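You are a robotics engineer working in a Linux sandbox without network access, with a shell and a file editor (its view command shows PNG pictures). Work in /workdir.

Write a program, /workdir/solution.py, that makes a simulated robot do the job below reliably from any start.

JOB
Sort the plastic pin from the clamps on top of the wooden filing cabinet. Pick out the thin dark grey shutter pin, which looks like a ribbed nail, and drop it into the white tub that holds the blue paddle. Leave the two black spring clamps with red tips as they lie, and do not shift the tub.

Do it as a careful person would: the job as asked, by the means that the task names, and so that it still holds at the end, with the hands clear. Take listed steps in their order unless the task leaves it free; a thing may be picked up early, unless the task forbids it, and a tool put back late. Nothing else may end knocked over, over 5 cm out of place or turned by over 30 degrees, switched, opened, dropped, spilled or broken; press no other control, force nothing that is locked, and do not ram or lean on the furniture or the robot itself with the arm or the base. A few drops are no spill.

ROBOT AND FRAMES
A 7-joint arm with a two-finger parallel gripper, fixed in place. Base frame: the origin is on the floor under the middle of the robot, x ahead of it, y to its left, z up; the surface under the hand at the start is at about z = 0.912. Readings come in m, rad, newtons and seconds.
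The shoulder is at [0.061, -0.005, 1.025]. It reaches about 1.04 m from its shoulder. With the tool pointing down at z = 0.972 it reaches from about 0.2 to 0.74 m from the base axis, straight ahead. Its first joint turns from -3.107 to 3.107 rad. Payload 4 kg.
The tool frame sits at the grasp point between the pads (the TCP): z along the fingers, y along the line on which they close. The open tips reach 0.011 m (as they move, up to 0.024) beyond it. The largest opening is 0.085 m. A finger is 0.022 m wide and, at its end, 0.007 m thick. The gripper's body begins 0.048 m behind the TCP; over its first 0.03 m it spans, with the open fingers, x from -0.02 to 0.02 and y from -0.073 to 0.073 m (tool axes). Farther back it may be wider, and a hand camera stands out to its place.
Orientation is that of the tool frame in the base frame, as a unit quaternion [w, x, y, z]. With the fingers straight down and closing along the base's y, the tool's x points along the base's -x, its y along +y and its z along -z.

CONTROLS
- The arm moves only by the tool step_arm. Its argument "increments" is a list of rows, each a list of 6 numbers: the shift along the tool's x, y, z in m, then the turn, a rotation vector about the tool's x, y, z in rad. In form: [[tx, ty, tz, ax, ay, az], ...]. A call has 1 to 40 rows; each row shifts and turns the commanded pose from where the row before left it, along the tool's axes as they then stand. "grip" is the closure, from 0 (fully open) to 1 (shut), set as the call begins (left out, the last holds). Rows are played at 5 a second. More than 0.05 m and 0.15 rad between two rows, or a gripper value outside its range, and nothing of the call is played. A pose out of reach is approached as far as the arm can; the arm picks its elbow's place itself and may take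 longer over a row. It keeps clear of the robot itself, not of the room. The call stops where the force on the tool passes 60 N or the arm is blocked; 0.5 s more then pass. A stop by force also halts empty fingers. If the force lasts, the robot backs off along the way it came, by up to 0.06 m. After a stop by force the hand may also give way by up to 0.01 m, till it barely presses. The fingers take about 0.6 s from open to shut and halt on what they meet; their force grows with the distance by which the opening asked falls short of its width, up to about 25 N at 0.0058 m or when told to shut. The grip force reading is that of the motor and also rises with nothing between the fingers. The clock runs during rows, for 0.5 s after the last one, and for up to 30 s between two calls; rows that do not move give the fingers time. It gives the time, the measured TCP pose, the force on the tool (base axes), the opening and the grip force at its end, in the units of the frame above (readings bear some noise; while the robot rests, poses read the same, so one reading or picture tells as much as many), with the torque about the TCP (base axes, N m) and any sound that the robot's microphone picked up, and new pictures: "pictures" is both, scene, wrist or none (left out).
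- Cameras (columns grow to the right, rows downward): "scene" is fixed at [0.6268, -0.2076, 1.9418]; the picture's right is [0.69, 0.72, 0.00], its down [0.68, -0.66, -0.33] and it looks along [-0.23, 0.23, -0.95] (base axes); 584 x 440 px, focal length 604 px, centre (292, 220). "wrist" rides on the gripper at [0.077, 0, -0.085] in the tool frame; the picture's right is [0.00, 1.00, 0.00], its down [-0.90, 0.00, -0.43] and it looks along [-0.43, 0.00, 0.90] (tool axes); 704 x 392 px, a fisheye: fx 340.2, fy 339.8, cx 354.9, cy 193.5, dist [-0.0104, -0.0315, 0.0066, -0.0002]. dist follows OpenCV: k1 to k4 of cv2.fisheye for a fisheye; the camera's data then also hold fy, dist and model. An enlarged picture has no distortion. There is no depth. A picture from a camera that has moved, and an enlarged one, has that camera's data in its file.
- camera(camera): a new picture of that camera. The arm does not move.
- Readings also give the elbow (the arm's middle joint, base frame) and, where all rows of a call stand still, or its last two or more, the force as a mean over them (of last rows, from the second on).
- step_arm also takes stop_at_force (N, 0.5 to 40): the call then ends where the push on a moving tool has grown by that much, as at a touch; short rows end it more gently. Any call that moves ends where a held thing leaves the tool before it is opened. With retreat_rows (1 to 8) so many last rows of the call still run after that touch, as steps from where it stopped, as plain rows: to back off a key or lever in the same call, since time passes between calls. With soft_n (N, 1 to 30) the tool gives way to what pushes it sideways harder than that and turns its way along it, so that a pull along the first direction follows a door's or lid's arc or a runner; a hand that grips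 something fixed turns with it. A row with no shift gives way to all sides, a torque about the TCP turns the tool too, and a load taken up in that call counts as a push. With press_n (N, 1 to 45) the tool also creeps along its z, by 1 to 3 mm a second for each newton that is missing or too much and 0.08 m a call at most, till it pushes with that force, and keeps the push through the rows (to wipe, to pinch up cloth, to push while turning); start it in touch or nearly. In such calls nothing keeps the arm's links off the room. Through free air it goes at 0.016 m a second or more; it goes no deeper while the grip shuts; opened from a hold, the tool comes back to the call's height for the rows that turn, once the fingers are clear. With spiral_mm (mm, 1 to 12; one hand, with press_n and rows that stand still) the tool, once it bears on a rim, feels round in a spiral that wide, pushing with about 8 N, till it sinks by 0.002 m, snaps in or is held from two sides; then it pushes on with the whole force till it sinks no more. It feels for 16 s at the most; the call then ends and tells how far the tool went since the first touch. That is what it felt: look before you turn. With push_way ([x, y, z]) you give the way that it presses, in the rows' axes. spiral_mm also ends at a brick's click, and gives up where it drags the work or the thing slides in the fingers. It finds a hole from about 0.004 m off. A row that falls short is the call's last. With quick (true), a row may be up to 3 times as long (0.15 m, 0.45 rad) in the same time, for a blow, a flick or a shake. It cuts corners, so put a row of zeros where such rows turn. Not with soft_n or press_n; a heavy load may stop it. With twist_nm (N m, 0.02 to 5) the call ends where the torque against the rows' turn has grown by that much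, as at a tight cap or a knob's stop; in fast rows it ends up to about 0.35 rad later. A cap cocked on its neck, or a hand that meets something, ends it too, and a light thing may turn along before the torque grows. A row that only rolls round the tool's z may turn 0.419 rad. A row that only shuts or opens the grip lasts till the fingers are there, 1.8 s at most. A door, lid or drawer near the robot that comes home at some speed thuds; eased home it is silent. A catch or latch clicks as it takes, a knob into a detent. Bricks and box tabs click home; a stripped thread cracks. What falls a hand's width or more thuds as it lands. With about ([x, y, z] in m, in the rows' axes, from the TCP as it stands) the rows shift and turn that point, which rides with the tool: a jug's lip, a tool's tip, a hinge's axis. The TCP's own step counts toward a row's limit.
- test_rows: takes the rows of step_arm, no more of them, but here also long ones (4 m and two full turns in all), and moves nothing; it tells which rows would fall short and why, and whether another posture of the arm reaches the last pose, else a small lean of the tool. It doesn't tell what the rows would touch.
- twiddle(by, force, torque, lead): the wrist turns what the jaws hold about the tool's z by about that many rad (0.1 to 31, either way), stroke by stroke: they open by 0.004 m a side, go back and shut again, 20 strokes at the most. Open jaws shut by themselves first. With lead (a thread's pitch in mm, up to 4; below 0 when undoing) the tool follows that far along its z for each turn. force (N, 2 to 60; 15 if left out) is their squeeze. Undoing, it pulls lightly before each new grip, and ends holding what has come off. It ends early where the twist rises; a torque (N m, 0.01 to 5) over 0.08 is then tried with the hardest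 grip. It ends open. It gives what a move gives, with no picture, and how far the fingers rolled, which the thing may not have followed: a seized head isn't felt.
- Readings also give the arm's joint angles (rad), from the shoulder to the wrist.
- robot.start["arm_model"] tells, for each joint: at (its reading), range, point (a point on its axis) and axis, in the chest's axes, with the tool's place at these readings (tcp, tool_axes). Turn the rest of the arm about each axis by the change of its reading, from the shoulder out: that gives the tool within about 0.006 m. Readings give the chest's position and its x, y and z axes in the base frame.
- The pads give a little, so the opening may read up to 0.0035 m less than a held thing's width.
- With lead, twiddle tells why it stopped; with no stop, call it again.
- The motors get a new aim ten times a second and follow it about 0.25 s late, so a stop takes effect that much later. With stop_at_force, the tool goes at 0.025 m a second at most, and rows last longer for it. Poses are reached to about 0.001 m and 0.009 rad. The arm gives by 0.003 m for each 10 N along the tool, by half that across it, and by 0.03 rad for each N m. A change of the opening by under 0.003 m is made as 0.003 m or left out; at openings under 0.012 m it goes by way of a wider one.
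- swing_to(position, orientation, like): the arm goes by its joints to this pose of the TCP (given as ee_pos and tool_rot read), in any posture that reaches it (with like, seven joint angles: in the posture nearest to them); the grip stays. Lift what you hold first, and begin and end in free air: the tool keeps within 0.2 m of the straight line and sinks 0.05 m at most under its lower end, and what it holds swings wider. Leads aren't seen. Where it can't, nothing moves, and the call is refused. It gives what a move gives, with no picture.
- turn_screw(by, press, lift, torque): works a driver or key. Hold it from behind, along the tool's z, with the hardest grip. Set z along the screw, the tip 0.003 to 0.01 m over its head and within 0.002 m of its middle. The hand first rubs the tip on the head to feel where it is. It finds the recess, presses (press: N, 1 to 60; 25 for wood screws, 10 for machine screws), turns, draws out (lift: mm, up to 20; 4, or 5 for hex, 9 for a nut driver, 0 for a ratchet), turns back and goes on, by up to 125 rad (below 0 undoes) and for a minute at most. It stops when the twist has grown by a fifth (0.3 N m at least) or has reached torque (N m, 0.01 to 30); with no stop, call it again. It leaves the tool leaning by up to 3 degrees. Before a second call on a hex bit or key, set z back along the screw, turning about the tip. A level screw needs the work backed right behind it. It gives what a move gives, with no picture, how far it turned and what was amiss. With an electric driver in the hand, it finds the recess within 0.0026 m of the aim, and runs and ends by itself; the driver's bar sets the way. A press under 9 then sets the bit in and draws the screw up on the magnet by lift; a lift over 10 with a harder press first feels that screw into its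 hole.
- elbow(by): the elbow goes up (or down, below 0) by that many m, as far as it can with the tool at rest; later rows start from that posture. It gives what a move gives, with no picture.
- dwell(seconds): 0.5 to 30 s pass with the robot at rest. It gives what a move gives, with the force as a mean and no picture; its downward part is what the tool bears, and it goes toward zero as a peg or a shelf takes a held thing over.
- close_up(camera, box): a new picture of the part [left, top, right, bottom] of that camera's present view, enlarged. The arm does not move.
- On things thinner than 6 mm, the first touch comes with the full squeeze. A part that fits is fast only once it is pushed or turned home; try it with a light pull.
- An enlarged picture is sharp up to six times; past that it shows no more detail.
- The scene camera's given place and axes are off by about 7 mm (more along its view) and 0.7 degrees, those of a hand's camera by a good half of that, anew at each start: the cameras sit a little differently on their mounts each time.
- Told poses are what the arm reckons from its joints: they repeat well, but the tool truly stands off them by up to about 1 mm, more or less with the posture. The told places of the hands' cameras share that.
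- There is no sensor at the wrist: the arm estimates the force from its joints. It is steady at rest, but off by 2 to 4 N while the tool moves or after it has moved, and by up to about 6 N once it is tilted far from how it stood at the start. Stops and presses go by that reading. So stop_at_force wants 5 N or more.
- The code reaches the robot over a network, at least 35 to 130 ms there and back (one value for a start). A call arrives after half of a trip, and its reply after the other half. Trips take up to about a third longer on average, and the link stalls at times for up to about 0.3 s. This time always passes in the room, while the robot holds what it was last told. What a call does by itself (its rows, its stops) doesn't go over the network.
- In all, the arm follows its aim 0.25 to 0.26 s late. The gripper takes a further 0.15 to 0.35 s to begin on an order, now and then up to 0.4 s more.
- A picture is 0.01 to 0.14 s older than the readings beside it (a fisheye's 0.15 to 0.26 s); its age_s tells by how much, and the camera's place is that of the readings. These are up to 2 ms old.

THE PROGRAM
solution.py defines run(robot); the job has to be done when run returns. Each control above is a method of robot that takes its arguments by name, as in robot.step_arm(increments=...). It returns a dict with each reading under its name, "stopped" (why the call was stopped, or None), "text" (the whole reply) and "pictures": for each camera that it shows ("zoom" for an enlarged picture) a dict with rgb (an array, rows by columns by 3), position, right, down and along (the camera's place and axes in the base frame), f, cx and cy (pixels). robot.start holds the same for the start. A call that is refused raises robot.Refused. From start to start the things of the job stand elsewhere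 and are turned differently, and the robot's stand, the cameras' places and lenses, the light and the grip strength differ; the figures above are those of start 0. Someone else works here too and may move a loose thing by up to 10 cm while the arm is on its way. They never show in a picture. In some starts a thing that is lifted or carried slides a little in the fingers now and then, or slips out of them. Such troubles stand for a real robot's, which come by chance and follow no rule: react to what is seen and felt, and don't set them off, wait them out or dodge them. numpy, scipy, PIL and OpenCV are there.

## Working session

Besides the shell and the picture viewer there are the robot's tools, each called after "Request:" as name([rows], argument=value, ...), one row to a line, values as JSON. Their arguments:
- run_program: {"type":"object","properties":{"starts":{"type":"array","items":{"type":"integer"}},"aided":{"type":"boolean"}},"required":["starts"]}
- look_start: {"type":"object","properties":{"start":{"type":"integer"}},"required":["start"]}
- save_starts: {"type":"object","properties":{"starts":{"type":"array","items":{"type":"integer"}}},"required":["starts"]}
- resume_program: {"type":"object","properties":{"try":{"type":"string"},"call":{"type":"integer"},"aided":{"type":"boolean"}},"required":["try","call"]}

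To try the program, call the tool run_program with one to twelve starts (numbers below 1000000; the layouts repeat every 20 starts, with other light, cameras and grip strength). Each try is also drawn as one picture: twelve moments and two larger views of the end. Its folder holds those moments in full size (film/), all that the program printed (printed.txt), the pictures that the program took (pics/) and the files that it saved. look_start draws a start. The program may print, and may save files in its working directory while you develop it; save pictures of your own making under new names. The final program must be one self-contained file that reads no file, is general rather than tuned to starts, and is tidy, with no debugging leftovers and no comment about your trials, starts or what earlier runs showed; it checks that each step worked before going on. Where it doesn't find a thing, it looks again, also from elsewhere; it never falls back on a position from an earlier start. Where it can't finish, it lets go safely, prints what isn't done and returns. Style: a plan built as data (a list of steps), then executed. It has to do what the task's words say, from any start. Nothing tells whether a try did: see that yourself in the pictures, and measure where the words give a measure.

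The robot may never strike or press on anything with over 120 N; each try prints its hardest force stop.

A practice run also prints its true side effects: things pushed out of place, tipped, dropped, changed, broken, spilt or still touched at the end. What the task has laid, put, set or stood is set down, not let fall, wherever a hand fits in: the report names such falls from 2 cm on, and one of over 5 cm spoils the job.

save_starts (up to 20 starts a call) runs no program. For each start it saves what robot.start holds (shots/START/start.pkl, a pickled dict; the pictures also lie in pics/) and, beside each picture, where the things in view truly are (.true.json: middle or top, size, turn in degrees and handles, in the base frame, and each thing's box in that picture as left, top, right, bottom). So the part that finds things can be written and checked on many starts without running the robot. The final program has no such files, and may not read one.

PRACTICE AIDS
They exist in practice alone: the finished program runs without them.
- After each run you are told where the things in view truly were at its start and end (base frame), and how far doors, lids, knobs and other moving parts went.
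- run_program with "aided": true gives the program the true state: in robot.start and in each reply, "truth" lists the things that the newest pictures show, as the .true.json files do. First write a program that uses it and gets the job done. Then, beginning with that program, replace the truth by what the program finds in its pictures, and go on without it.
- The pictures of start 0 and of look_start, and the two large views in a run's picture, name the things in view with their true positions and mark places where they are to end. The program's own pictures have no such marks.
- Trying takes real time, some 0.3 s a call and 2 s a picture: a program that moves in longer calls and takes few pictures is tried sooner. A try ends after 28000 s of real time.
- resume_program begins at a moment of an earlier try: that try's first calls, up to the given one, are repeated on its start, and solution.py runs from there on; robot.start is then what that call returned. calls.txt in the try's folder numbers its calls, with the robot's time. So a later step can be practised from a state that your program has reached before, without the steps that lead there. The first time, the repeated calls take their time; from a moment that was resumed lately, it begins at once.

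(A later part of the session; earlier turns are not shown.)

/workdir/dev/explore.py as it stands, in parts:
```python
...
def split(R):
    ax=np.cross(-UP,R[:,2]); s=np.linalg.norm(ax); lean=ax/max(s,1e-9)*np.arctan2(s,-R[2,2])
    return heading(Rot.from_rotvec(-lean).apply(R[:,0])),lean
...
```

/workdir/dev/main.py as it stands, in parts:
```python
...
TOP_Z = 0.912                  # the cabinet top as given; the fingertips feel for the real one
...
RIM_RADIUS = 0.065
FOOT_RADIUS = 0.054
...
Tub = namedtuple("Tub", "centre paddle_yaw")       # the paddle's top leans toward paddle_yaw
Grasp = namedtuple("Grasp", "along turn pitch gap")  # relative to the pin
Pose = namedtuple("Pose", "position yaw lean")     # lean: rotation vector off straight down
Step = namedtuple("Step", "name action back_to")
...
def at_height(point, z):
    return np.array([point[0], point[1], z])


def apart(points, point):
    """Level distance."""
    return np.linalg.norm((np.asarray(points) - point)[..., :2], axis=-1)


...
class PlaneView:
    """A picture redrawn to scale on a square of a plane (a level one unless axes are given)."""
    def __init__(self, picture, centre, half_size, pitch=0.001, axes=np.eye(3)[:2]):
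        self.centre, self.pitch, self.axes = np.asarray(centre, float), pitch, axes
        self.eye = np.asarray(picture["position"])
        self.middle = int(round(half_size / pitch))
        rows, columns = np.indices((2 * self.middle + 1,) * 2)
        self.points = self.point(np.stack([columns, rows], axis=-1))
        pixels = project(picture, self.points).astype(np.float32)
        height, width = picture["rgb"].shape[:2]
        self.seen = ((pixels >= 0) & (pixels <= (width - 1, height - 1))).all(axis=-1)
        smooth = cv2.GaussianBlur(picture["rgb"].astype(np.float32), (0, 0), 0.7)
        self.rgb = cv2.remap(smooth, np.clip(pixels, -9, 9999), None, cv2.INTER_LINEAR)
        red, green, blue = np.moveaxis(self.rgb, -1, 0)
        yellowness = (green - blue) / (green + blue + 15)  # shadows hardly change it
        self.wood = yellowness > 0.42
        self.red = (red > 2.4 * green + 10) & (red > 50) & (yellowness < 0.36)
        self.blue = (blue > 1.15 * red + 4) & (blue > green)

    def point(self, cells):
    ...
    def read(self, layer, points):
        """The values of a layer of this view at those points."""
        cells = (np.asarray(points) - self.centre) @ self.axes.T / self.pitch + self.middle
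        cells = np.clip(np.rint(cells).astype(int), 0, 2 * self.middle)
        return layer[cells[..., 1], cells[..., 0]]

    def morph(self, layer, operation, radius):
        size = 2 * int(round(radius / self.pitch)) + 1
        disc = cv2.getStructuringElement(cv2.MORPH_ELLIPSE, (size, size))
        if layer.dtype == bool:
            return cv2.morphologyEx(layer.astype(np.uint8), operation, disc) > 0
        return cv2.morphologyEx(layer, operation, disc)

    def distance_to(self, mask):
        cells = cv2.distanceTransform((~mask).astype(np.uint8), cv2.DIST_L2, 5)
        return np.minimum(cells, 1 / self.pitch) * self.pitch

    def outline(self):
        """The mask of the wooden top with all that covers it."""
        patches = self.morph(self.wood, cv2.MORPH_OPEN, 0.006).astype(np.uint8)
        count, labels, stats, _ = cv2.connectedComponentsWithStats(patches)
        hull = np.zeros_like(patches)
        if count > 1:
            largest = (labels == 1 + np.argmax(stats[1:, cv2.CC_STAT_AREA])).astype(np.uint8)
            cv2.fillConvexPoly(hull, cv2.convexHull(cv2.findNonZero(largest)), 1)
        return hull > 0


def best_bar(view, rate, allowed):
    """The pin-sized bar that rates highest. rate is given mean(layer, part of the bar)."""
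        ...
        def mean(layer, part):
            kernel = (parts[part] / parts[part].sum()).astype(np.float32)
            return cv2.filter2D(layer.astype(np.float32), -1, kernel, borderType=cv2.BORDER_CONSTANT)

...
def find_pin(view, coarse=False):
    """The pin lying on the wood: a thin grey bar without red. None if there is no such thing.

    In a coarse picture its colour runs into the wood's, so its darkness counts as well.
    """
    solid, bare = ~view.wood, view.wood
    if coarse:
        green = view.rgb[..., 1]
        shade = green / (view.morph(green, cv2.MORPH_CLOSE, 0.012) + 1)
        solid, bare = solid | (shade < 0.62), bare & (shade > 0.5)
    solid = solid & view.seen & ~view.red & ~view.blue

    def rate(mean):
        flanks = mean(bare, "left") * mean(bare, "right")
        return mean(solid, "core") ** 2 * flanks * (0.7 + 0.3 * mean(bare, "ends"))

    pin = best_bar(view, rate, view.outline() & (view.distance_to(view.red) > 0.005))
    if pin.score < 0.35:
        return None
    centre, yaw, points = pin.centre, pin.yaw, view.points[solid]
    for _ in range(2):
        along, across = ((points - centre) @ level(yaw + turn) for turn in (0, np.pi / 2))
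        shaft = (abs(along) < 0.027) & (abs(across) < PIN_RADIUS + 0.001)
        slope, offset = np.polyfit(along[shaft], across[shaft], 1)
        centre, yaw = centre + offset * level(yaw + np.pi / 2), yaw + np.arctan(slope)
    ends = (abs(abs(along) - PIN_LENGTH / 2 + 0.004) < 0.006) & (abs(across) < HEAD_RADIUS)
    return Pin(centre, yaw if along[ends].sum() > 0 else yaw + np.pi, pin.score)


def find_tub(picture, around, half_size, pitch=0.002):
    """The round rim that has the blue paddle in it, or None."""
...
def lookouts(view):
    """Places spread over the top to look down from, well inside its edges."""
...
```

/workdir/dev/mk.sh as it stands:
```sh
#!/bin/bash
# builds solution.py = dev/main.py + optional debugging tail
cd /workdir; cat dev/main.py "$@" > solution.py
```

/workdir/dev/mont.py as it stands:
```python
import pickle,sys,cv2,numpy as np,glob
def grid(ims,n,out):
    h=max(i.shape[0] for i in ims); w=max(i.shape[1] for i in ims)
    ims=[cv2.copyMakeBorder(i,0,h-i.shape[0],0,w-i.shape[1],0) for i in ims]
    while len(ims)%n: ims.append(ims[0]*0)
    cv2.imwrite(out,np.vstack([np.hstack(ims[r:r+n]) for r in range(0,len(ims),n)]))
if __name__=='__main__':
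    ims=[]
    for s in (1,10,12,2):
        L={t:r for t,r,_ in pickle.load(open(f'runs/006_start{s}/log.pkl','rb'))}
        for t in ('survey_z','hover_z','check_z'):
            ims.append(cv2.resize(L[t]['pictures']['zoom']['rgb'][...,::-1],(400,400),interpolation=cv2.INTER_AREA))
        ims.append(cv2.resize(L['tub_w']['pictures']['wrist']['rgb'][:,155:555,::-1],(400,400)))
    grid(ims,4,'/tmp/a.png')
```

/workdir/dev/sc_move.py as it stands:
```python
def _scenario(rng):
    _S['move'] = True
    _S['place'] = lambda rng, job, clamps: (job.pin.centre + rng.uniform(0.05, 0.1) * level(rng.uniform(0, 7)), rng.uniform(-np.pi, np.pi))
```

View /workdir/dev/o.png

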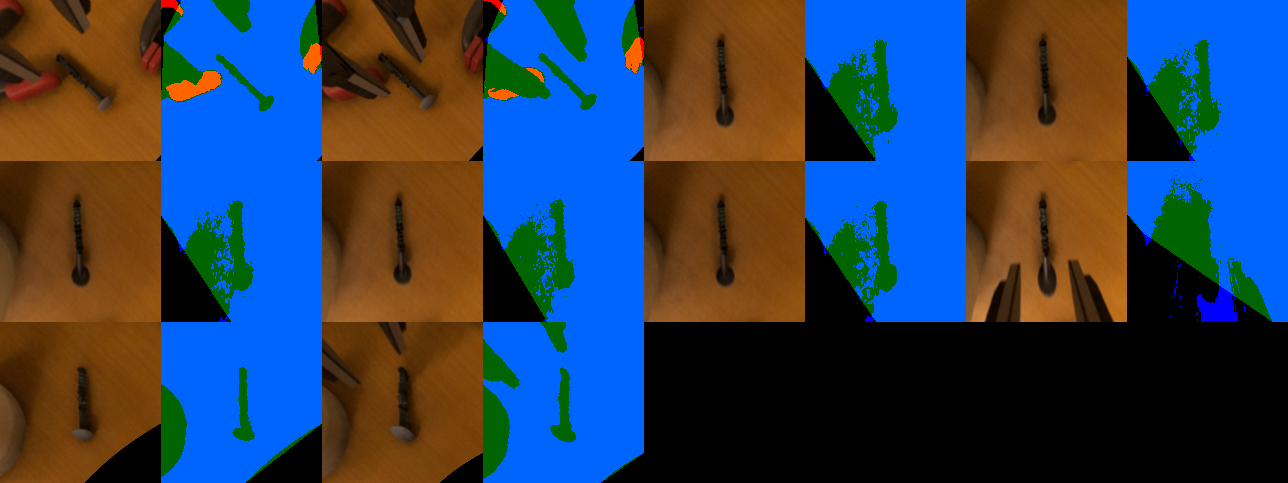

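```bash
cd /workdir; dev/mk.sh dev/stage.py dev/sc_move.py
```

```text
(no output)
```

Request:
run_program(starts=[320,321,322,325,326,328,330,332,335,336], aided=true)

```text
start 320: the program ran to its end; ended at 74 s after 49 calls; force stops 0; side effects: none; picture: runs/011_start320/film.png
truly, at the start (base frame, m): mangled pin middle [0.633, 0.026, 0.918], turned 135.0 degrees; old compound tub middle [0.417, -0.134, 0.975], turned -155.0 degrees; spring clamp middle [0.636, 0.221, 0.925], turned 81.0 degrees; spring clamp middle [0.504, 0.083, 0.924], turned 54.0 degrees; plastic paint paddle middle [0.396, -0.156, 1.002], turned 134.0 degrees
truly, at the end (base frame, m): mangled pin middle [0.437, -0.11, 0.93], turned -129.0 degrees; old compound tub middle [0.417, -0.134, 0.975], turned -155.0 degrees; spring clamp middle [0.636, 0.221, 0.925], turned 81.0 degrees; spring clamp middle [0.504, 0.083, 0.924], turned 54.0 degrees; plastic paint paddle middle [0.395, -0.156, 1.002], turned 134.0 degrees; cordless drill middle [0.322, -0.222, 1.023], turned 140.0 degrees; cordless drill middle [0.275, -0.339, 1.023], turned 127.0 degrees; tape measure middle [0.637, -0.283, 0.945], turned 135.0 degrees
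  grasp [0.    0.    0.    0.032] pin [0.63  0.026] 44 t 8.3
  staged move to [ 0.656 -0.047  0.918] 74.0 aimed [ 0.657 -0.048]
line up over the pin: the pin lies elsewhere now
  grasp [0.    0.    0.    0.032] pin [ 0.655 -0.05 ] 343 t 39.1
Done: the pin is in the tub.

start 321: the program ran to its end; ended at 80 s after 51 calls; force stops 0; side effects: none; picture: runs/011_start321/film.png
truly, at the start (base frame, m): mangled pin middle [0.633, -0.045, 0.918], turned 135.0 degrees; old compound tub middle [0.417, -0.205, 0.975], turned -155.0 degrees; spring clamp middle [0.514, -0.064, 0.925], turned 151.0 degrees; spring clamp middle [0.721, -0.129, 0.924], turned 123.0 degrees; plastic paint paddle middle [0.396, -0.227, 1.002], turned 134.0 degrees; cordless drill middle [0.322, -0.293, 1.023], turned 140.0 degrees; cordless drill middle [0.275, -0.41, 1.023], turned 127.0 degrees
truly, at the end (base frame, m): mangled pin middle [0.424, -0.173, 0.93], turned -99.0 degrees; old compound tub middle [0.417, -0.205, 0.975], turned -155.0 degrees; spring clamp middle [0.514, -0.064, 0.925], turned 151.0 degrees; spring clamp middle [0.721, -0.129, 0.924], turned 123.0 degrees; plastic paint paddle middle [0.396, -0.227, 1.001], turned 134.0 degrees; cordless drill middle [0.322, -0.293, 1.023], turned 140.0 degrees; cordless drill middle [0.275, -0.41, 1.023], turned 127.0 degrees; tape measure middle [0.637, -0.353, 0.945], turned 135.0 degrees
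  grasp [0.008 0.    0.    0.032] pin [ 0.637 -0.041] 44 t 8.4
  staged move to [0.653 0.038 0.918] 36.0 aimed [0.658 0.031]
line up over the pin: the pin is no longer under the hand
  grasp [0.    0.    0.    0.032] pin [0.657 0.042] 305 t 44.7
Done: the pin is in the tub.

start 322: the program ran to its end; ended at 84 s after 52 calls; force stops 0; side effects: none; picture: runs/011_start322/film.png
truly, at the start (base frame, m): mangled pin middle [0.704, -0.045, 0.918], turned 135.0 degrees; old compound tub middle [0.488, -0.205, 0.975], turned -155.0 degrees; spring clamp middle [0.74, 0.16, 0.925], turned -32.0 degrees; spring clamp middle [0.575, -0.101, 0.924], turned -32.0 degrees; plastic paint paddle middle [0.466, -0.227, 1.002], turned 134.0 degrees; cordless drill middle [0.392, -0.293, 1.023], turned 140.0 degrees
truly, at the end (base frame, m): mangled pin middle [0.51, -0.182, 0.93], turned -147.0 degrees; old compound tub middle [0.488, -0.205, 0.975], turned -155.0 degrees; spring clamp middle [0.74, 0.16, 0.925], turned -32.0 degrees; spring clamp middle [0.575, -0.101, 0.924], turned -32.0 degrees; plastic paint paddle middle [0.466, -0.227, 1.002], turned 134.0 degrees; cordless drill middle [0.392, -0.293, 1.023], turned 140.0 degrees; cordless drill middle [0.346, -0.41, 1.023], turned 127.0 degrees; tape measure middle [0.707, -0.353, 0.945], turned 135.0 degrees
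  grasp [0.    0.    0.    0.032] pin [ 0.706 -0.046] 44 t 8.6
  staged move to [ 0.65  -0.065  0.918] 138.0 aimed [ 0.652 -0.062]
line up over the pin: the pin is no longer under the hand
  grasp [0.    0.    0.    0.032] pin [ 0.654 -0.062] 46 t 47.1
Done: the pin is in the tub.

start 325: the program ran to its end; ended at 78 s after 49 calls; force stops 0; side effects: none; picture: runs/011_start325/film.png
truly, at the start (base frame, m): mangled pin middle [0.704, -0.045, 0.918], turned 135.0 degrees; old compound tub middle [0.488, -0.205, 0.975], turned -155.0 degrees; spring clamp middle [0.852, 0.096, 0.925], turned -62.0 degrees; spring clamp middle [0.866, -0.155, 0.924], turned 77.0 degrees; cordless drill middle [0.392, -0.293, 1.023], turned 140.0 degrees; cordless drill middle [0.346, -0.41, 1.023], turned 127.0 degrees; plastic paint paddle middle [0.466, -0.227, 1.002], turned 134.0 degrees
truly, at the end (base frame, m): mangled pin middle [0.505, -0.178, 0.929], turned -126.0 degrees; old compound tub middle [0.488, -0.205, 0.975], turned -155.0 degrees; spring clamp middle [0.852, 0.096, 0.925], turned -62.0 degrees; spring clamp middle [0.866, -0.155, 0.924], turned 77.0 degrees; plastic paint paddle middle [0.466, -0.227, 1.002], turned 135.0 degrees; cordless drill middle [0.392, -0.293, 1.023], turned 140.0 degrees; cordless drill middle [0.346, -0.41, 1.023], turned 127.0 degrees; tape measure middle [0.707, -0.353, 0.945], turned 135.0 degrees
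  grasp [0.    0.    0.    0.032] pin [ 0.707 -0.046] 44 t 8.6
  staged move to [ 0.744 -0.089  0.918] 94.0 aimed [ 0.746 -0.089]
line up over the pin: the pin lies elsewhere now
  grasp [0.    0.    0.    0.032] pin [ 0.747 -0.091] 3 t 40.5
Done: the pin is in the tub.

start 326: the program ran to its end; ended at 78 s after 49 calls; force stops 0; side effects: none; picture: runs/011_start326/film.png
truly, at the start (base frame, m): mangled pin middle [0.668, -0.08, 0.918], turned 135.0 degrees; old compound tub middle [0.453, -0.24, 0.975], turned -155.0 degrees; spring clamp middle [0.827, -0.17, 0.925], turned 170.0 degrees; spring clamp middle [0.556, -0.148, 0.924], turned -60.0 degrees; plastic paint paddle middle [0.431, -0.262, 1.002], turned 134.0 degrees; cordless drill middle [0.357, -0.328, 1.023], turned 140.0 degrees
truly, at the end (base frame, m): mangled pin middle [0.476, -0.219, 0.929], turned -143.0 degrees; old compound tub middle [0.453, -0.24, 0.975], turned -155.0 degrees; spring clamp middle [0.827, -0.17, 0.925], turned 170.0 degrees; spring clamp middle [0.556, -0.148, 0.924], turned -60.0 degrees; plastic paint paddle middle [0.431, -0.262, 1.002], turned 134.0 degrees; cordless drill middle [0.357, -0.328, 1.023], turned 140.0 degrees; cordless drill middle [0.31, -0.445, 1.023], turned 127.0 degrees; tape measure middle [0.672, -0.389, 0.945], turned 135.0 degrees
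  grasp [0.    0.    0.    0.032] pin [ 0.675 -0.081] 45 t 8.8
  staged move to [ 0.738 -0.079  0.918] 107.0 aimed [ 0.741 -0.079]
line up over the pin: the pin lies elsewhere now
  grasp [0.    0.    0.    0.032] pin [ 0.746 -0.077] 16 t 40.6
Done: the pin is in the tub.

start 328: the program ran to its end; ended at 76 s after 49 calls; force stops 0; side effects: none; picture: runs/011_start328/film.png
truly, at the start (base frame, m): mangled pin middle [0.668, -0.009, 0.918], turned 135.0 degrees; old compound tub middle [0.453, -0.17, 0.975], turned -155.0 degrees; spring clamp middle [0.664, 0.122, 0.925], turned 25.0 degrees; spring clamp middle [0.832, -0.008, 0.924], turned -157.0 degrees; plastic paint paddle middle [0.431, -0.191, 1.002], turned 134.0 degrees; cordless drill middle [0.357, -0.257, 1.023], turned 140.0 degrees
truly, at the end (base frame, m): mangled pin middle [0.469, -0.176, 0.922], turned 130.0 degrees; old compound tub middle [0.453, -0.17, 0.975], turned -155.0 degrees; spring clamp middle [0.664, 0.122, 0.925], turned 25.0 degrees; spring clamp middle [0.832, -0.008, 0.924], turned -157.0 degrees; plastic paint paddle middle [0.431, -0.191, 1.001], turned 134.0 degrees; cordless drill middle [0.357, -0.257, 1.023], turned 140.0 degrees; cordless drill middle [0.31, -0.375, 1.023], turned 127.0 degrees; tape measure middle [0.672, -0.318, 0.945], turned 135.0 degrees
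truly, parts that move: upper side filing cabinet drawer slides from 0 (shut) to 313 (open) mm: 0 at the start, 0 to 0 on the way, 0 at the end
  grasp [0.    0.    0.    0.032] pin [ 0.667 -0.006] 45 t 8.7
  staged move to [ 0.717 -0.018  0.931] 104.0 aimed [ 0.72  -0.017]
line up over the pin: the pin lies elsewhere now
  grasp [0.    0.    0.    0.032] pin [ 0.721 -0.019] 5 t 40.8
Done: the pin is in the tub.

start 330: the program ran to its end; ended at 83 s after 51 calls; force stops 0; side effects: none; picture: runs/011_start330/film.png
truly, at the start (base frame, m): mangled pin middle [0.668, -0.08, 0.918], turned 135.0 degrees; old compound tub middle [0.453, -0.24, 0.975], turned -155.0 degrees; spring clamp middle [0.615, 0.0, 0.925], turned 8.0 degrees; spring clamp middle [0.589, -0.305, 0.924], turned -129.0 degrees; cordless drill middle [0.357, -0.328, 1.023], turned 140.0 degrees; plastic paint paddle middle [0.431, -0.262, 1.002], turned 134.0 degrees; cordless drill middle [0.31, -0.445, 1.023], turned 127.0 degrees
truly, at the end (base frame, m): mangled pin middle [0.476, -0.22, 0.929], turned 47.0 degrees; old compound tub middle [0.453, -0.24, 0.975], turned -155.0 degrees; spring clamp middle [0.615, 0.0, 0.925], turned 8.0 degrees; spring clamp middle [0.589, -0.305, 0.924], turned -129.0 degrees; plastic paint paddle middle [0.431, -0.262, 1.002], turned 135.0 degrees; cordless drill middle [0.357, -0.328, 1.023], turned 140.0 degrees; cordless drill middle [0.31, -0.445, 1.023], turned 127.0 degrees; tape measure middle [0.672, -0.389, 0.945], turned 135.0 degrees
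  grasp [0.    0.    0.    0.026] pin [ 0.668 -0.077] 44 t 8.1
  staged move to [ 0.756 -0.06   0.918] -20.0 aimed [ 0.753 -0.061]
line up over the pin: the pin is no longer under the hand
  grasp [0.    3.142 0.    0.032] pin [ 0.756 -0.059] 248 t 46.8
Done: the pin is in the tub.

start 332: the program ran to its end; ended at 81 s after 49 calls; force stops 0; side effects: none; picture: runs/011_start332/film.png
truly, at the start (base frame, m): mangled pin middle [0.636, -0.051, 0.918], turned 145.0 degrees; old compound tub middle [0.417, -0.205, 0.975], turned -155.0 degrees; spring clamp middle [0.743, 0.008, 0.925], turned -32.0 degrees; spring clamp middle [0.645, -0.213, 0.924], turned -29.0 degrees; plastic paint paddle middle [0.396, -0.227, 1.002], turned 134.0 degrees
truly, at the end (base frame, m): mangled pin middle [0.437, -0.181, 0.929], turned 43.0 degrees; old compound tub middle [0.417, -0.205, 0.975], turned -155.0 degrees; spring clamp middle [0.743, 0.008, 0.925], turned -32.0 degrees; spring clamp middle [0.645, -0.213, 0.924], turned -29.0 degrees; plastic paint paddle middle [0.395, -0.227, 1.002], turned 134.0 degrees; cordless drill middle [0.322, -0.293, 1.023], turned 140.0 degrees; cordless drill middle [0.275, -0.41, 1.023], turned 127.0 degrees; tape measure middle [0.637, -0.353, 0.945], turned 135.0 degrees
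  grasp [0.    0.    0.    0.032] pin [ 0.637 -0.047] 41 t 8.6
  staged move to [ 0.66  -0.107  0.918] 18.0 aimed [ 0.662 -0.111]
line up over the pin: the pin lies elsewhere now
  grasp [0.    0.    0.    0.032] pin [ 0.663 -0.11 ] 273 t 44.6
Done: the pin is in the tub.

start 335: the program ran to its end; ended at 74 s after 49 calls; force stops 0; side effects: none; picture: runs/011_start335/film.png
truly, at the start (base frame, m): mangled pin middle [0.633, -0.045, 0.918], turned 135.0 degrees; old compound tub middle [0.417, -0.205, 0.975], turned -155.0 degrees; spring clamp middle [0.789, 0.108, 0.925], turned 5.0 degrees; spring clamp middle [0.565, 0.006, 0.924], turned -118.0 degrees
truly, at the end (base frame, m): mangled pin middle [0.443, -0.186, 0.929], turned -139.0 degrees; old compound tub middle [0.417, -0.205, 0.975], turned -155.0 degrees; spring clamp middle [0.789, 0.108, 0.925], turned 5.0 degrees; spring clamp middle [0.565, 0.006, 0.924], turned -118.0 degrees; plastic paint paddle middle [0.396, -0.227, 1.001], turned 134.0 degrees; cordless drill middle [0.322, -0.293, 1.023], turned 140.0 degrees; cordless drill middle [0.275, -0.41, 1.023], turned 127.0 degrees; tape measure middle [0.637, -0.353, 0.945], turned 135.0 degrees
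  grasp [0.    0.    0.    0.032] pin [ 0.632 -0.037] 44 t 8.6
  staged move to [0.676 0.014 0.918] 131.0 aimed [0.679 0.015]
line up over the pin: the pin lies elsewhere now
  grasp [0.    0.    0.    0.032] pin [0.678 0.015] 39 t 38.3
Done: the pin is in the tub.

start 336: the program ran to its end; ended at 75 s after 49 calls; force stops 0; side effects: none; picture: runs/011_start336/film.png
truly, at the start (base frame, m): mangled pin middle [0.633, -0.045, 0.918], turned 135.0 degrees; old compound tub middle [0.417, -0.205, 0.975], turned -155.0 degrees; spring clamp middle [0.834, -0.145, 0.925], turned 46.0 degrees; spring clamp middle [0.669, 0.062, 0.924], turned 118.0 degrees; plastic paint paddle middle [0.396, -0.227, 1.002], turned 134.0 degrees
truly, at the end (base frame, m): mangled pin middle [0.414, -0.174, 0.924], turned -85.0 degrees; old compound tub middle [0.417, -0.205, 0.975], turned -155.0 degrees; spring clamp middle [0.834, -0.145, 0.925], turned 46.0 degrees; spring clamp middle [0.669, 0.062, 0.924], turned 118.0 degrees; plastic paint paddle middle [0.396, -0.226, 1.001], turned 134.0 degrees; cordless drill middle [0.322, -0.293, 1.023], turned 140.0 degrees; cordless drill middle [0.275, -0.41, 1.023], turned 127.0 degrees; tape measure middle [0.637, -0.353, 0.945], turned 135.0 degrees
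  grasp [0.    0.    0.    0.032] pin [ 0.632 -0.044] 44 t 8.5
  staged move to [ 0.697 -0.03   0.918] 88.0 aimed [ 0.7  -0.03]
line up over the pin: the pin lies elsewhere now
  grasp [0.016 0.    0.    0.032] pin [ 0.698 -0.03 ] -3 t 39.2
Done: the pin is in the tub.
```

```bash
cd /workdir; cat > dev/t10.py <<'E'
import sys,pickle,glob,numpy as np,cv2
sys.path.insert(0,'dev')
from main import *
from mont import grid
def P(run,step,i,n='camera'):
    L=pickle.load(open(f'runs/{run}/log.pkl','rb'))
    return [list(o['pictures'].values())[0] for s,nn,k,o,l in L if s.startswith(step) and nn==n][i]
ps=[P('010_start301','line up',7),P('010_start301','line up',2),P('011_start330','line up',-2),P('011_start332','line up',-1)]
ims=[]
for p in ps:
    im=cv2.GaussianBlur(p['rgb'].astype(np.float32),(0,0),0.7); r,g,b=np.moveaxis(im,-1,0)
    y=(g-b)/(g+b+15); o=(r-b)/(r+b+15)
    ref=np.median((r-b)[y>0.42])
    cm=lambda a:cv2.applyColorMap(np.clip(a*255,0,255).astype(np.uint8),cv2.COLORMAP_TURBO)
    ims+= [cv2.resize(a,(528,294)) for a in (p['rgb'][...,::-1],cm(y/0.8),cm((r-b)/ref/2))]
grid(ims,3,'dev/o.png')
E
python dev/t10.py
```

```text
(no output)
```

View /workdir/dev/o.png

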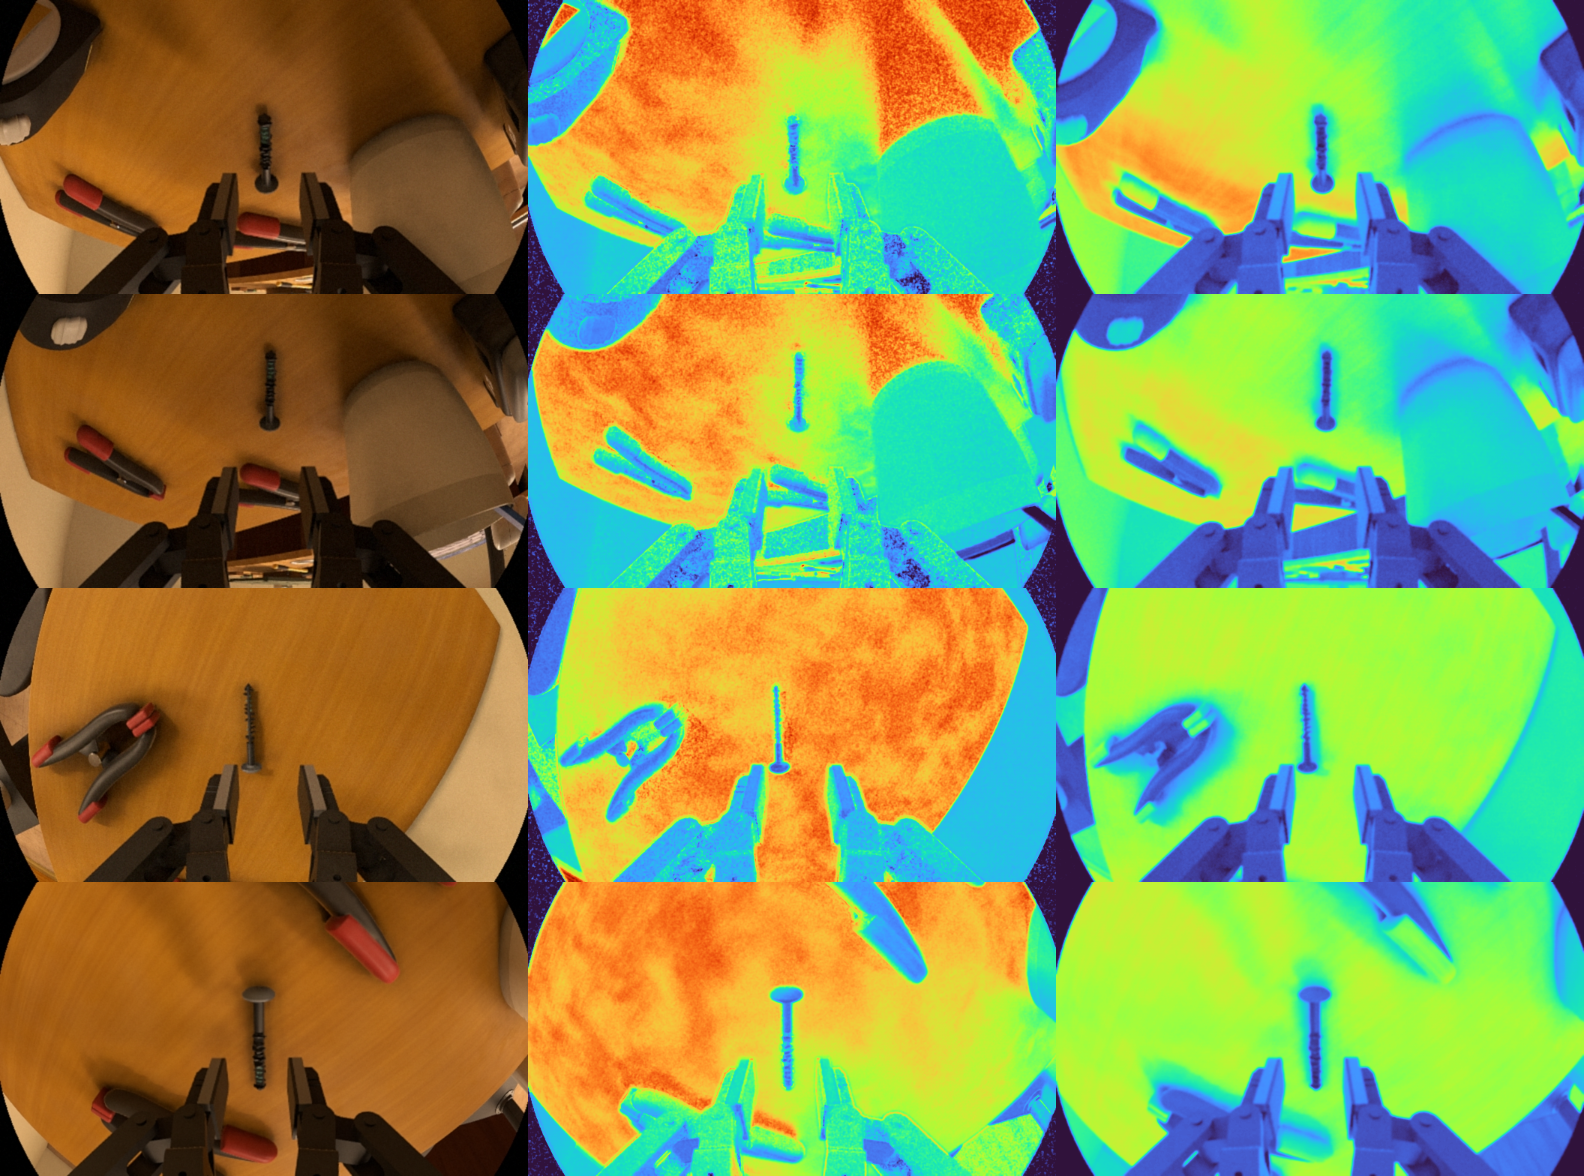

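```bash
cd /workdir; cp dev/main.py dev/main_v2.py; python - <<'E'
s=open('dev/main.py').read()
def rep(a,b):
    global s
    assert s.count(a)==1,(s.count(a),a)
    s=s.replace(a,b)
rep('''        self.wood = yellowness > 0.42
        self.red = (red > 2.4 * green + 10) & (red > 50) & (yellowness < 0.36)
        self.blue = (blue > 1.15 * red + 4) & (blue > green)
''','''        warmth = red - blue                                # a sheen hardly changes it
        warm = warmth > np.maximum(0.4 * (red + blue), 0.6 * np.percentile(warmth, 90))
        self.red = (red > 2.4 * green + 10) & (red > 50) & (yellowness < 0.36)
        self.blue = (blue > 1.15 * red + 4) & (blue > green)
        self.wood = (yellowness > 0.42) | (warm & (yellowness > 0.25) & (red < 2.2 * green))
''')
open('dev/main.py','w').write(s)
E
cat > dev/t11.py <<'E'
import sys,pickle,glob,numpy as np,cv2
sys.path.insert(0,'dev')
import main as N, main_v2 as O
from mont import grid
from multiprocessing import Pool
cv2.setNumThreads(1)
def one(f):
    L=pickle.load(open(f,'rb')); out=[]
    for i,(s,n,k,o,l) in enumerate(L):
        if n not in('camera','close_up') or s not in ('locate the pin','line up over the pin'): continue
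        t=[t for t in o.get('truth',[]) if t['name']=='mangled pin']
        if not t: continue
        c=np.array(t[0]['centre']); cam,p=list(o['pictures'].items())[0]
        if c[2]>0.92: continue
        r=[]
        for M in (O,N):
            if cam=='scene': f_=M.find_pin(M.PlaneView(p,*M.WORK_AREA,0.002),coarse=True)
            elif s.startswith('line'): f_=M.find_pin(M.PlaneView(p,c,0.08))
            elif cam=='zoom': f_=M.find_pin(M.PlaneView(p,c,0.16))
            else: f_=M.find_pin(M.PlaneView(p,c,0.33,0.0015))
            r+=[0,0] if f_ is None else [round(f_.score,2),round(1000*float(M.apart(f_.centre,c)),1)]
        out.append((f.split('/')[1],i,s[:6],cam,r))
    return out
R=sum(Pool(4).map(one,sorted(glob.glob('runs/01[01]_*/log.pkl'))),[])
print(len(R))
for r in R:
    a=r[-1]
    if abs(a[0]-a[2])>0.03 or abs(a[1]-a[3])>1 or a[2]<0.7: print(r)
# scene
def two(i):
    st=pickle.load(open(f'shots/{i}/start.pkl','rb')); p=st['pictures']['scene']; r=[]
    for M in (O,N):
        f_=M.find_pin(M.PlaneView(p,*M.WORK_AREA,0.002),coarse=True); v=M.PlaneView(p,*M.WORK_AREA,0.004)
        r.append((None if f_ is None else (round(f_.score,2),np.round(f_.centre[:2],2).tolist()),int(v.outline().sum()),len(M.lookouts(v))))
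    return i,r
for i,r in Pool(4).map(two,range(60)):
    if r[0][0] is None or r[1][0] is None or abs(r[0][0][0]-r[1][0][0])>0.1 or abs(r[0][1]-r[1][1])>0.05*r[0][1]: print(i,r)
E
python dev/t11.py
```

```text
164
('010_start300', 5, 'locate', 'scene', [0.92, 7.2, 0.97, 6.6])
('010_start301', 32, 'line u', 'wrist', [0, 0, 0.54, 5.0])
('010_start301', 39, 'line u', 'wrist', [0, 0, 0.57, 5.9])
('010_start301', 46, 'line u', 'wrist', [0, 0, 0.62, 5.9])
('010_start301', 53, 'line u', 'wrist', [0, 0, 0.63, 6.8])
('010_start301', 60, 'line u', 'wrist', [0.37, 5.0, 0.65, 4.8])
('010_start301', 62, 'line u', 'wrist', [0, 0, 0.53, 11.4])
('010_start302', 5, 'locate', 'scene', [0.95, 12.0, 0.97, 13.5])
('010_start302', 26, 'locate', 'wrist', [1.0, 5.4, 0.98, 2.1])
('010_start303', 5, 'locate', 'scene', [0.77, 6.4, 0.97, 6.4])
('010_start303', 21, 'locate', 'wrist', [0.93, 3.6, 0.93, 2.3])
('010_start304', 5, 'locate', 'scene', [0.74, 14.3, 0.95, 12.4])
('010_start304', 26, 'locate', 'wrist', [0.98, 12.1, 0.98, 10.6])
('010_start304', 28, 'locate', 'wrist', [0.91, 7.8, 0.92, 6.4])
('010_start306', 5, 'locate', 'scene', [0.78, 11.3, 0.97, 9.4])
('010_start306', 32, 'line u', 'wrist', [0.94, 0.9, 0.99, 1.4])
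('010_start308', 7, 'locate', 'wrist', [0.94, 10.6, 0.96, 12.8])
('010_start317', 5, 'locate', 'scene', [0.83, 9.1, 0.88, 9.7])
('011_start320', 2, 'locate', 'scene', [0.75, 13.6, 0.84, 12.5])
('011_start321', 31, 'line u', 'wrist', [0.99, 4.2, 1.0, 2.8])
('011_start321', 33, 'line u', 'wrist', [0.66, 4.4, 0.99, 1.9])
('011_start322', 2, 'locate', 'scene', [0.69, 29.6, 0.82, 26.8])
('011_start322', 23, 'line u', 'wrist', [0, 0, 0, 0])
('011_start325', 2, 'locate', 'scene', [0.78, 14.7, 0.95, 16.5])
('011_start325', 26, 'locate', 'wrist', [0.96, 7.5, 1.0, 7.5])
('011_start325', 29, 'line u', 'wrist', [0.96, 5.0, 1.0, 7.0])
('011_start326', 2, 'locate', 'scene', [0.92, 8.4, 1.0, 10.3])
('011_start326', 26, 'locate', 'wrist', [0.98, 9.1, 0.98, 10.5])
('011_start330', 26, 'locate', 'wrist', [0.98, 4.1, 0.98, 2.2])
('011_start330', 28, 'locate', 'wrist', [1.0, 2.1, 0.97, 0.3])
('011_start332', 2, 'locate', 'scene', [0.73, 1.0, 0.83, 1.6])
('011_start332', 31, 'line u', 'wrist', [0.74, 5.1, 0.98, 5.3])
('011_start335', 2, 'locate', 'scene', [0.87, 1.8, 1.0, 2.5])
('011_start336', 2, 'locate', 'scene', [0.92, 5.9, 0.99, 6.2])
('011_start336', 31, 'line u', 'wrist', [0.61, 0.7, 0.64, 1.5])
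0 [((0.67, [0.63, 0.02]), 18645, 3), ((0.86, [0.63, 0.02]), 19064, 4)]
2 [((0.99, [0.7, -0.05]), 19856, 4), ((1.0, [0.7, -0.05]), 21008, 4)]
9 [((0.68, [0.68, -0.02]), 26133, 4), ((0.85, [0.68, -0.02]), 27080, 4)]
11 [((0.72, [0.66, -0.08]), 26660, 5), ((0.92, [0.66, -0.08]), 27366, 4)]
12 [((0.71, [0.63, -0.06]), 25309, 6), ((0.79, [0.63, -0.06]), 26595, 5)]
13 [((0.77, [0.64, -0.06]), 24769, 3), ((0.9, [0.64, -0.06]), 26840, 5)]
16 [((0.74, [0.63, -0.04]), 24404, 4), ((0.91, [0.63, -0.04]), 26196, 6)]
20 [((0.95, [0.62, 0.03]), 25024, 4), ((0.97, [0.62, 0.03]), 26400, 4)]
21 [((0.98, [0.63, -0.04]), 29561, 7), ((0.98, [0.63, -0.04]), 41038, 8)]
26 [((0.71, [0.66, -0.07]), 27081, 5), ((0.83, [0.66, -0.07]), 27720, 5)]
27 [((0.76, [0.62, -0.02]), 27560, 5), ((0.81, [0.62, -0.02]), 32831, 7)]
28 [((0.9, [0.66, -0.01]), 29357, 6), ((0.99, [0.66, -0.01]), 31440, 6)]
29 [((0.83, [0.66, -0.02]), 26792, 3), ((0.97, [0.66, -0.02]), 27349, 4)]
32 [((0.58, [0.62, -0.03]), 27413, 5), ((0.75, [0.62, -0.03]), 27846, 5)]
33 [((0.72, [0.65, -0.04]), 23061, 4), ((0.9, [0.65, -0.05]), 23537, 4)]
35 [((0.67, [0.63, -0.04]), 27326, 4), ((0.95, [0.63, -0.04]), 27941, 5)]
37 [((0.78, [0.63, 0.03]), 23057, 3), ((0.97, [0.63, 0.03]), 24036, 3)]
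38 [((0.64, [0.6, 0.0]), 27407, 5), ((0.83, [0.6, 0.0]), 29366, 7)]
39 [((0.68, [0.63, -0.05]), 21051, 3), ((0.88, [0.63, -0.05]), 21438, 4)]
40 [((0.95, [0.62, 0.04]), 24248, 5), ((1.0, [0.62, 0.04]), 26231, 5)]
43 [((0.54, [0.67, -0.01]), 26894, 4), ((0.65, [0.67, -0.01]), 28283, 4)]
44 [((0.6, [0.67, -0.01]), 27281, 5), ((0.86, [0.67, -0.01]), 27736, 5)]
45 [((0.79, [0.7, -0.03]), 26784, 5), ((0.95, [0.7, -0.04]), 29955, 4)]
46 [((0.87, [0.68, -0.08]), 25835, 5), ((1.0, [0.68, -0.08]), 28232, 5)]
48 [((0.98, [0.67, -0.01]), 22311, 3), ((1.0, [0.67, -0.01]), 25284, 3)]
51 [((1.0, [0.68, -0.1]), 26688, 4), ((1.0, [0.68, -0.1]), 45037, 9)]
53 [((0.85, [0.65, -0.06]), 23695, 3), ((0.97, [0.65, -0.06]), 25690, 5)]
54 [((1.0, [0.6, -0.02]), 25539, 4), ((1.0, [0.6, -0.02]), 27410, 4)]
55 [((0.81, [0.64, -0.05]), 26829, 3), ((0.95, [0.64, -0.06]), 27981, 5)]
58 [((0.85, [0.59, 0.01]), 26813, 5), ((0.92, [0.59, 0.0]), 44665, 11)]
59 [((0.85, [0.64, -0.06]), 26537, 4), ((0.9, [0.64, -0.06]), 27894, 4)]
```

```bash
cd /workdir; python - <<'E'
s=open('dev/main.py').read()
def rep(a,b):
    global s
    assert s.count(a)==1,(s.count(a),a)
    s=s.replace(a,b)
rep('''        self.wood = (yellowness > 0.42) | (warm & (yellowness > 0.25) & (red < 2.2 * green))
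''','''        self.matt_wood = yellowness > 0.42
        self.wood = self.matt_wood | (warm & (yellowness > 0.25) & (red < 2.2 * green))
''')
rep("patches = self.morph(self.wood, cv2.MORPH_OPEN, 0.006)","patches = self.morph(self.matt_wood, cv2.MORPH_OPEN, 0.006)")
rep('''    pin = best_bar(view, rate, view.outline() & (view.distance_to(view.red) > 0.005))
''','''    on_top = view.distance_to(view.outline()) < 0.03
    pin = best_bar(view, rate, on_top & (view.distance_to(view.red) > 0.005))
''')
open('dev/main.py','w').write(s)
E
python dev/t11.py | awk '/^\(/ || /None/' | grep -v scene
cat > dev/t12.py <<'E'
import sys,pickle,glob,numpy as np,cv2
sys.path.insert(0,'dev')
from main import *
from mont import grid
D=[]
for f in sorted(glob.glob('runs/0*_*/log.pkl')):
    if '006_' in f: continue
    L=pickle.load(open(f,'rb'))
    for tag in ('empty','confirm'):
        w=[o['pictures']['wrist'] for s,n,k,o,l in L if s==tag and n=='camera']
        z=[o['pictures']['zoom'] for s,n,k,o,l in L if s==tag and n=='close_up']
        if not z: continue
        tub=find_tub(w[-1],w[-1]['position'],0.22)
        D.append((tag,f.split('start')[1].split('/')[0],z[-1],tuple(tub)))
pickle.dump(D,open('dev/tubs.pkl','wb'))
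ims=[]
for tag,name,z,tub in D:
    if int(name)<300: continue
    tub=Tub(*tub)
    view = PlaneView(z, at_height(tub.centre, TOP_Z + 0.018), RIM_RADIUS + 0.02)
    shade = np.log(view.rgb.max(axis=-1) + 5)
    dark = np.minimum(view.morph(shade, cv2.MORPH_BLACKHAT, 0.007), 0.5)
    bar = best_bar(view, lambda mean: mean(dark, "core") - np.maximum(mean(dark, "left"), mean(dark, "right")), apart(view.points, tub.centre) < FOOT_RADIUS - 0.012)
    im=cv2.resize(np.clip(view.rgb*1.5,0,255).astype(np.uint8),(220,220))[...,::-1].copy()
    cv2.putText(im,'%s %s %.2f'%(tag,name,bar.score),(3,14),0,0.5,(0,255,0),1)
    ims.append(im)
grid(ims,7,'dev/o.png')
E
python dev/t12.py
```

```text
('010_start301', 32, 'line u', 'wrist', [0, 0, 0.54, 5.0])
('010_start301', 39, 'line u', 'wrist', [0, 0, 0.57, 5.9])
('010_start301', 46, 'line u', 'wrist', [0, 0, 0.62, 5.9])
('010_start301', 53, 'line u', 'wrist', [0, 0, 0.63, 6.8])
('010_start301', 60, 'line u', 'wrist', [0.37, 5.0, 0.65, 4.8])
('010_start301', 62, 'line u', 'wrist', [0, 0, 0.53, 11.4])
('010_start302', 26, 'locate', 'wrist', [1.0, 5.4, 0.98, 2.1])
('010_start303', 21, 'locate', 'wrist', [0.93, 3.6, 0.93, 2.3])
('010_start304', 26, 'locate', 'wrist', [0.98, 12.1, 0.98, 10.6])
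('010_start304', 28, 'locate', 'wrist', [0.91, 7.8, 0.92, 6.4])
('010_start306', 32, 'line u', 'wrist', [0.94, 0.9, 0.99, 1.4])
('010_start308', 7, 'locate', 'wrist', [0.94, 10.6, 0.96, 12.8])
('011_start321', 31, 'line u', 'wrist', [0.99, 4.2, 1.0, 2.8])
('011_start321', 33, 'line u', 'wrist', [0.66, 4.4, 0.99, 1.9])
('011_start322', 23, 'line u', 'wrist', [0, 0, 0, 0])
('011_start325', 26, 'locate', 'wrist', [0.96, 7.5, 1.0, 7.5])
('011_start325', 29, 'line u', 'wrist', [0.96, 5.0, 1.0, 7.0])
('011_start326', 26, 'locate', 'wrist', [0.98, 9.1, 0.98, 10.5])
('011_start330', 26, 'locate', 'wrist', [0.98, 4.1, 0.98, 2.2])
('011_start330', 28, 'locate', 'wrist', [1.0, 2.1, 0.97, 0.3])
('011_start332', 31, 'line u', 'wrist', [0.74, 5.1, 0.98, 5.3])
('011_start336', 31, 'line u', 'wrist', [0.61, 0.7, 0.64, 1.5])Traceback (most recent call last):
  File "/workdir/dev/t12.py", line 10, in <module>
    w=[o['pictures']['wrist'] for s,n,k,o,l in L if s==tag and n=='camera']
                                  ^^^^^^^^^
ValueError: not enough values to unpack (expected 5, got 2)
```

View /workdir/dev/o.png

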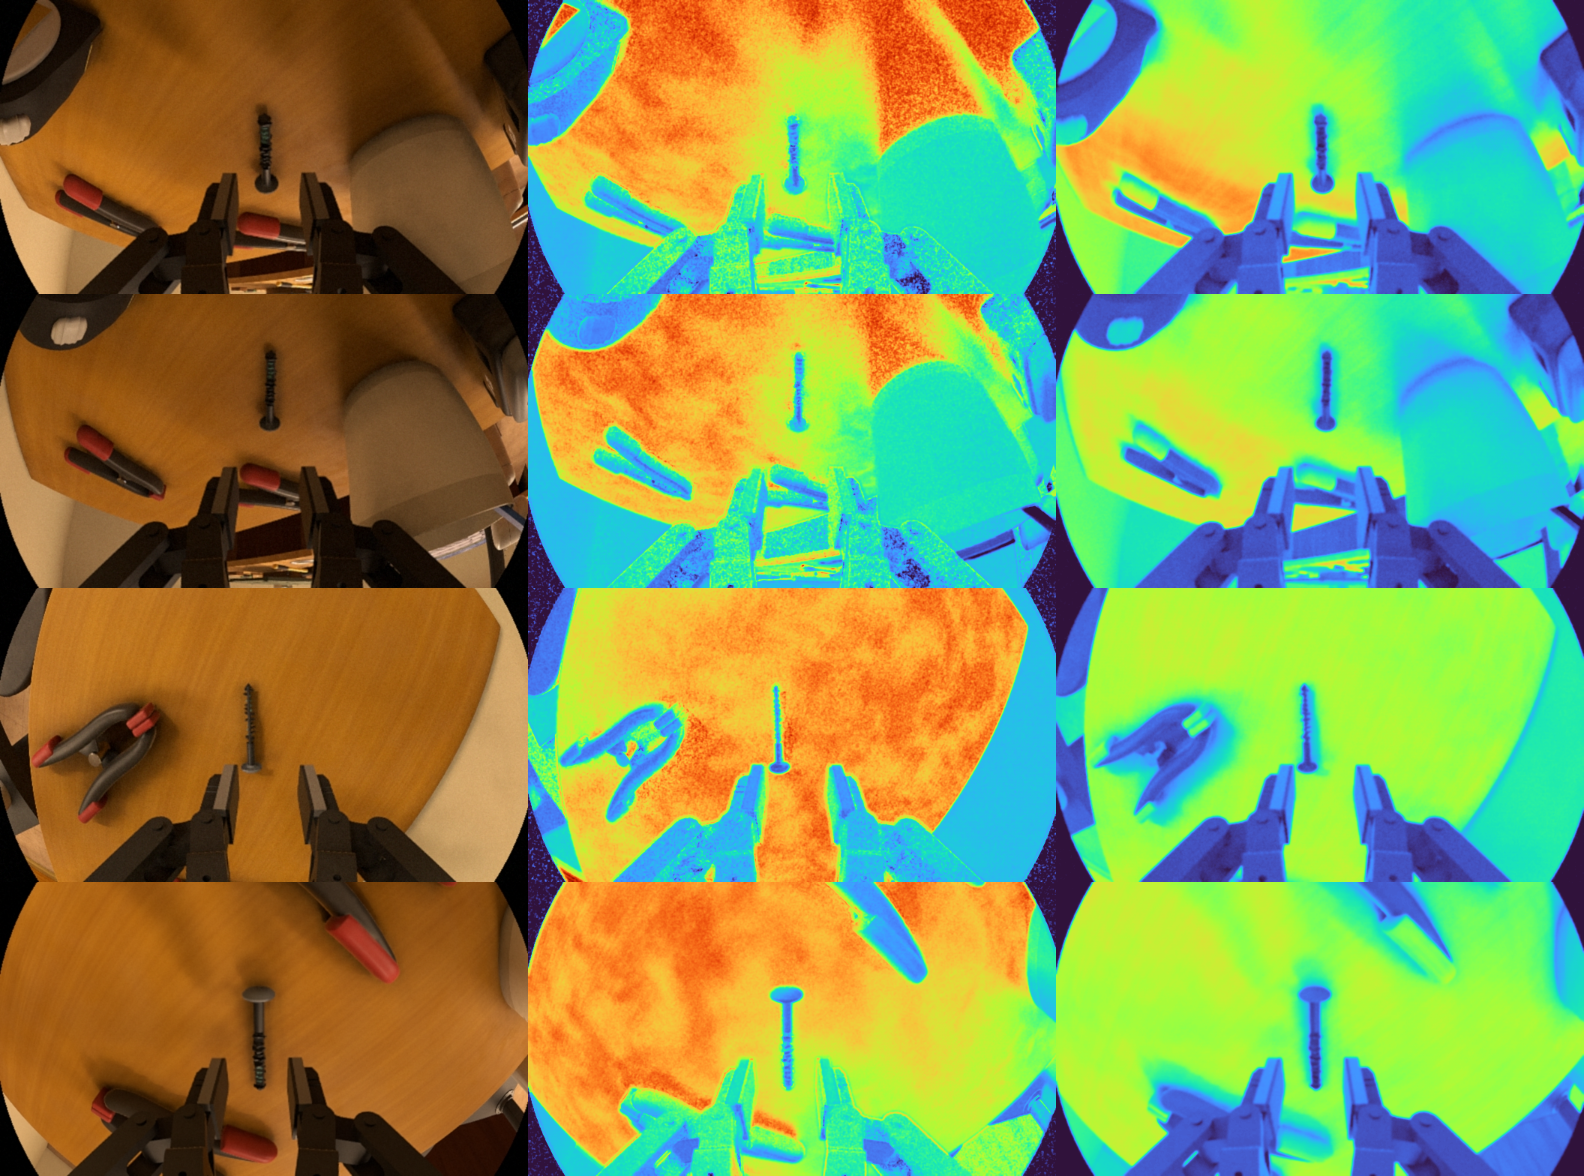

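```bash
cd /workdir; sed -i "s/if '006_' in f: continue/if int(f[5:8])<7: continue/; s/(220,220)/(180,180)/" dev/t12.py; python dev/t12.py && echo ok
```

```text
ok
```

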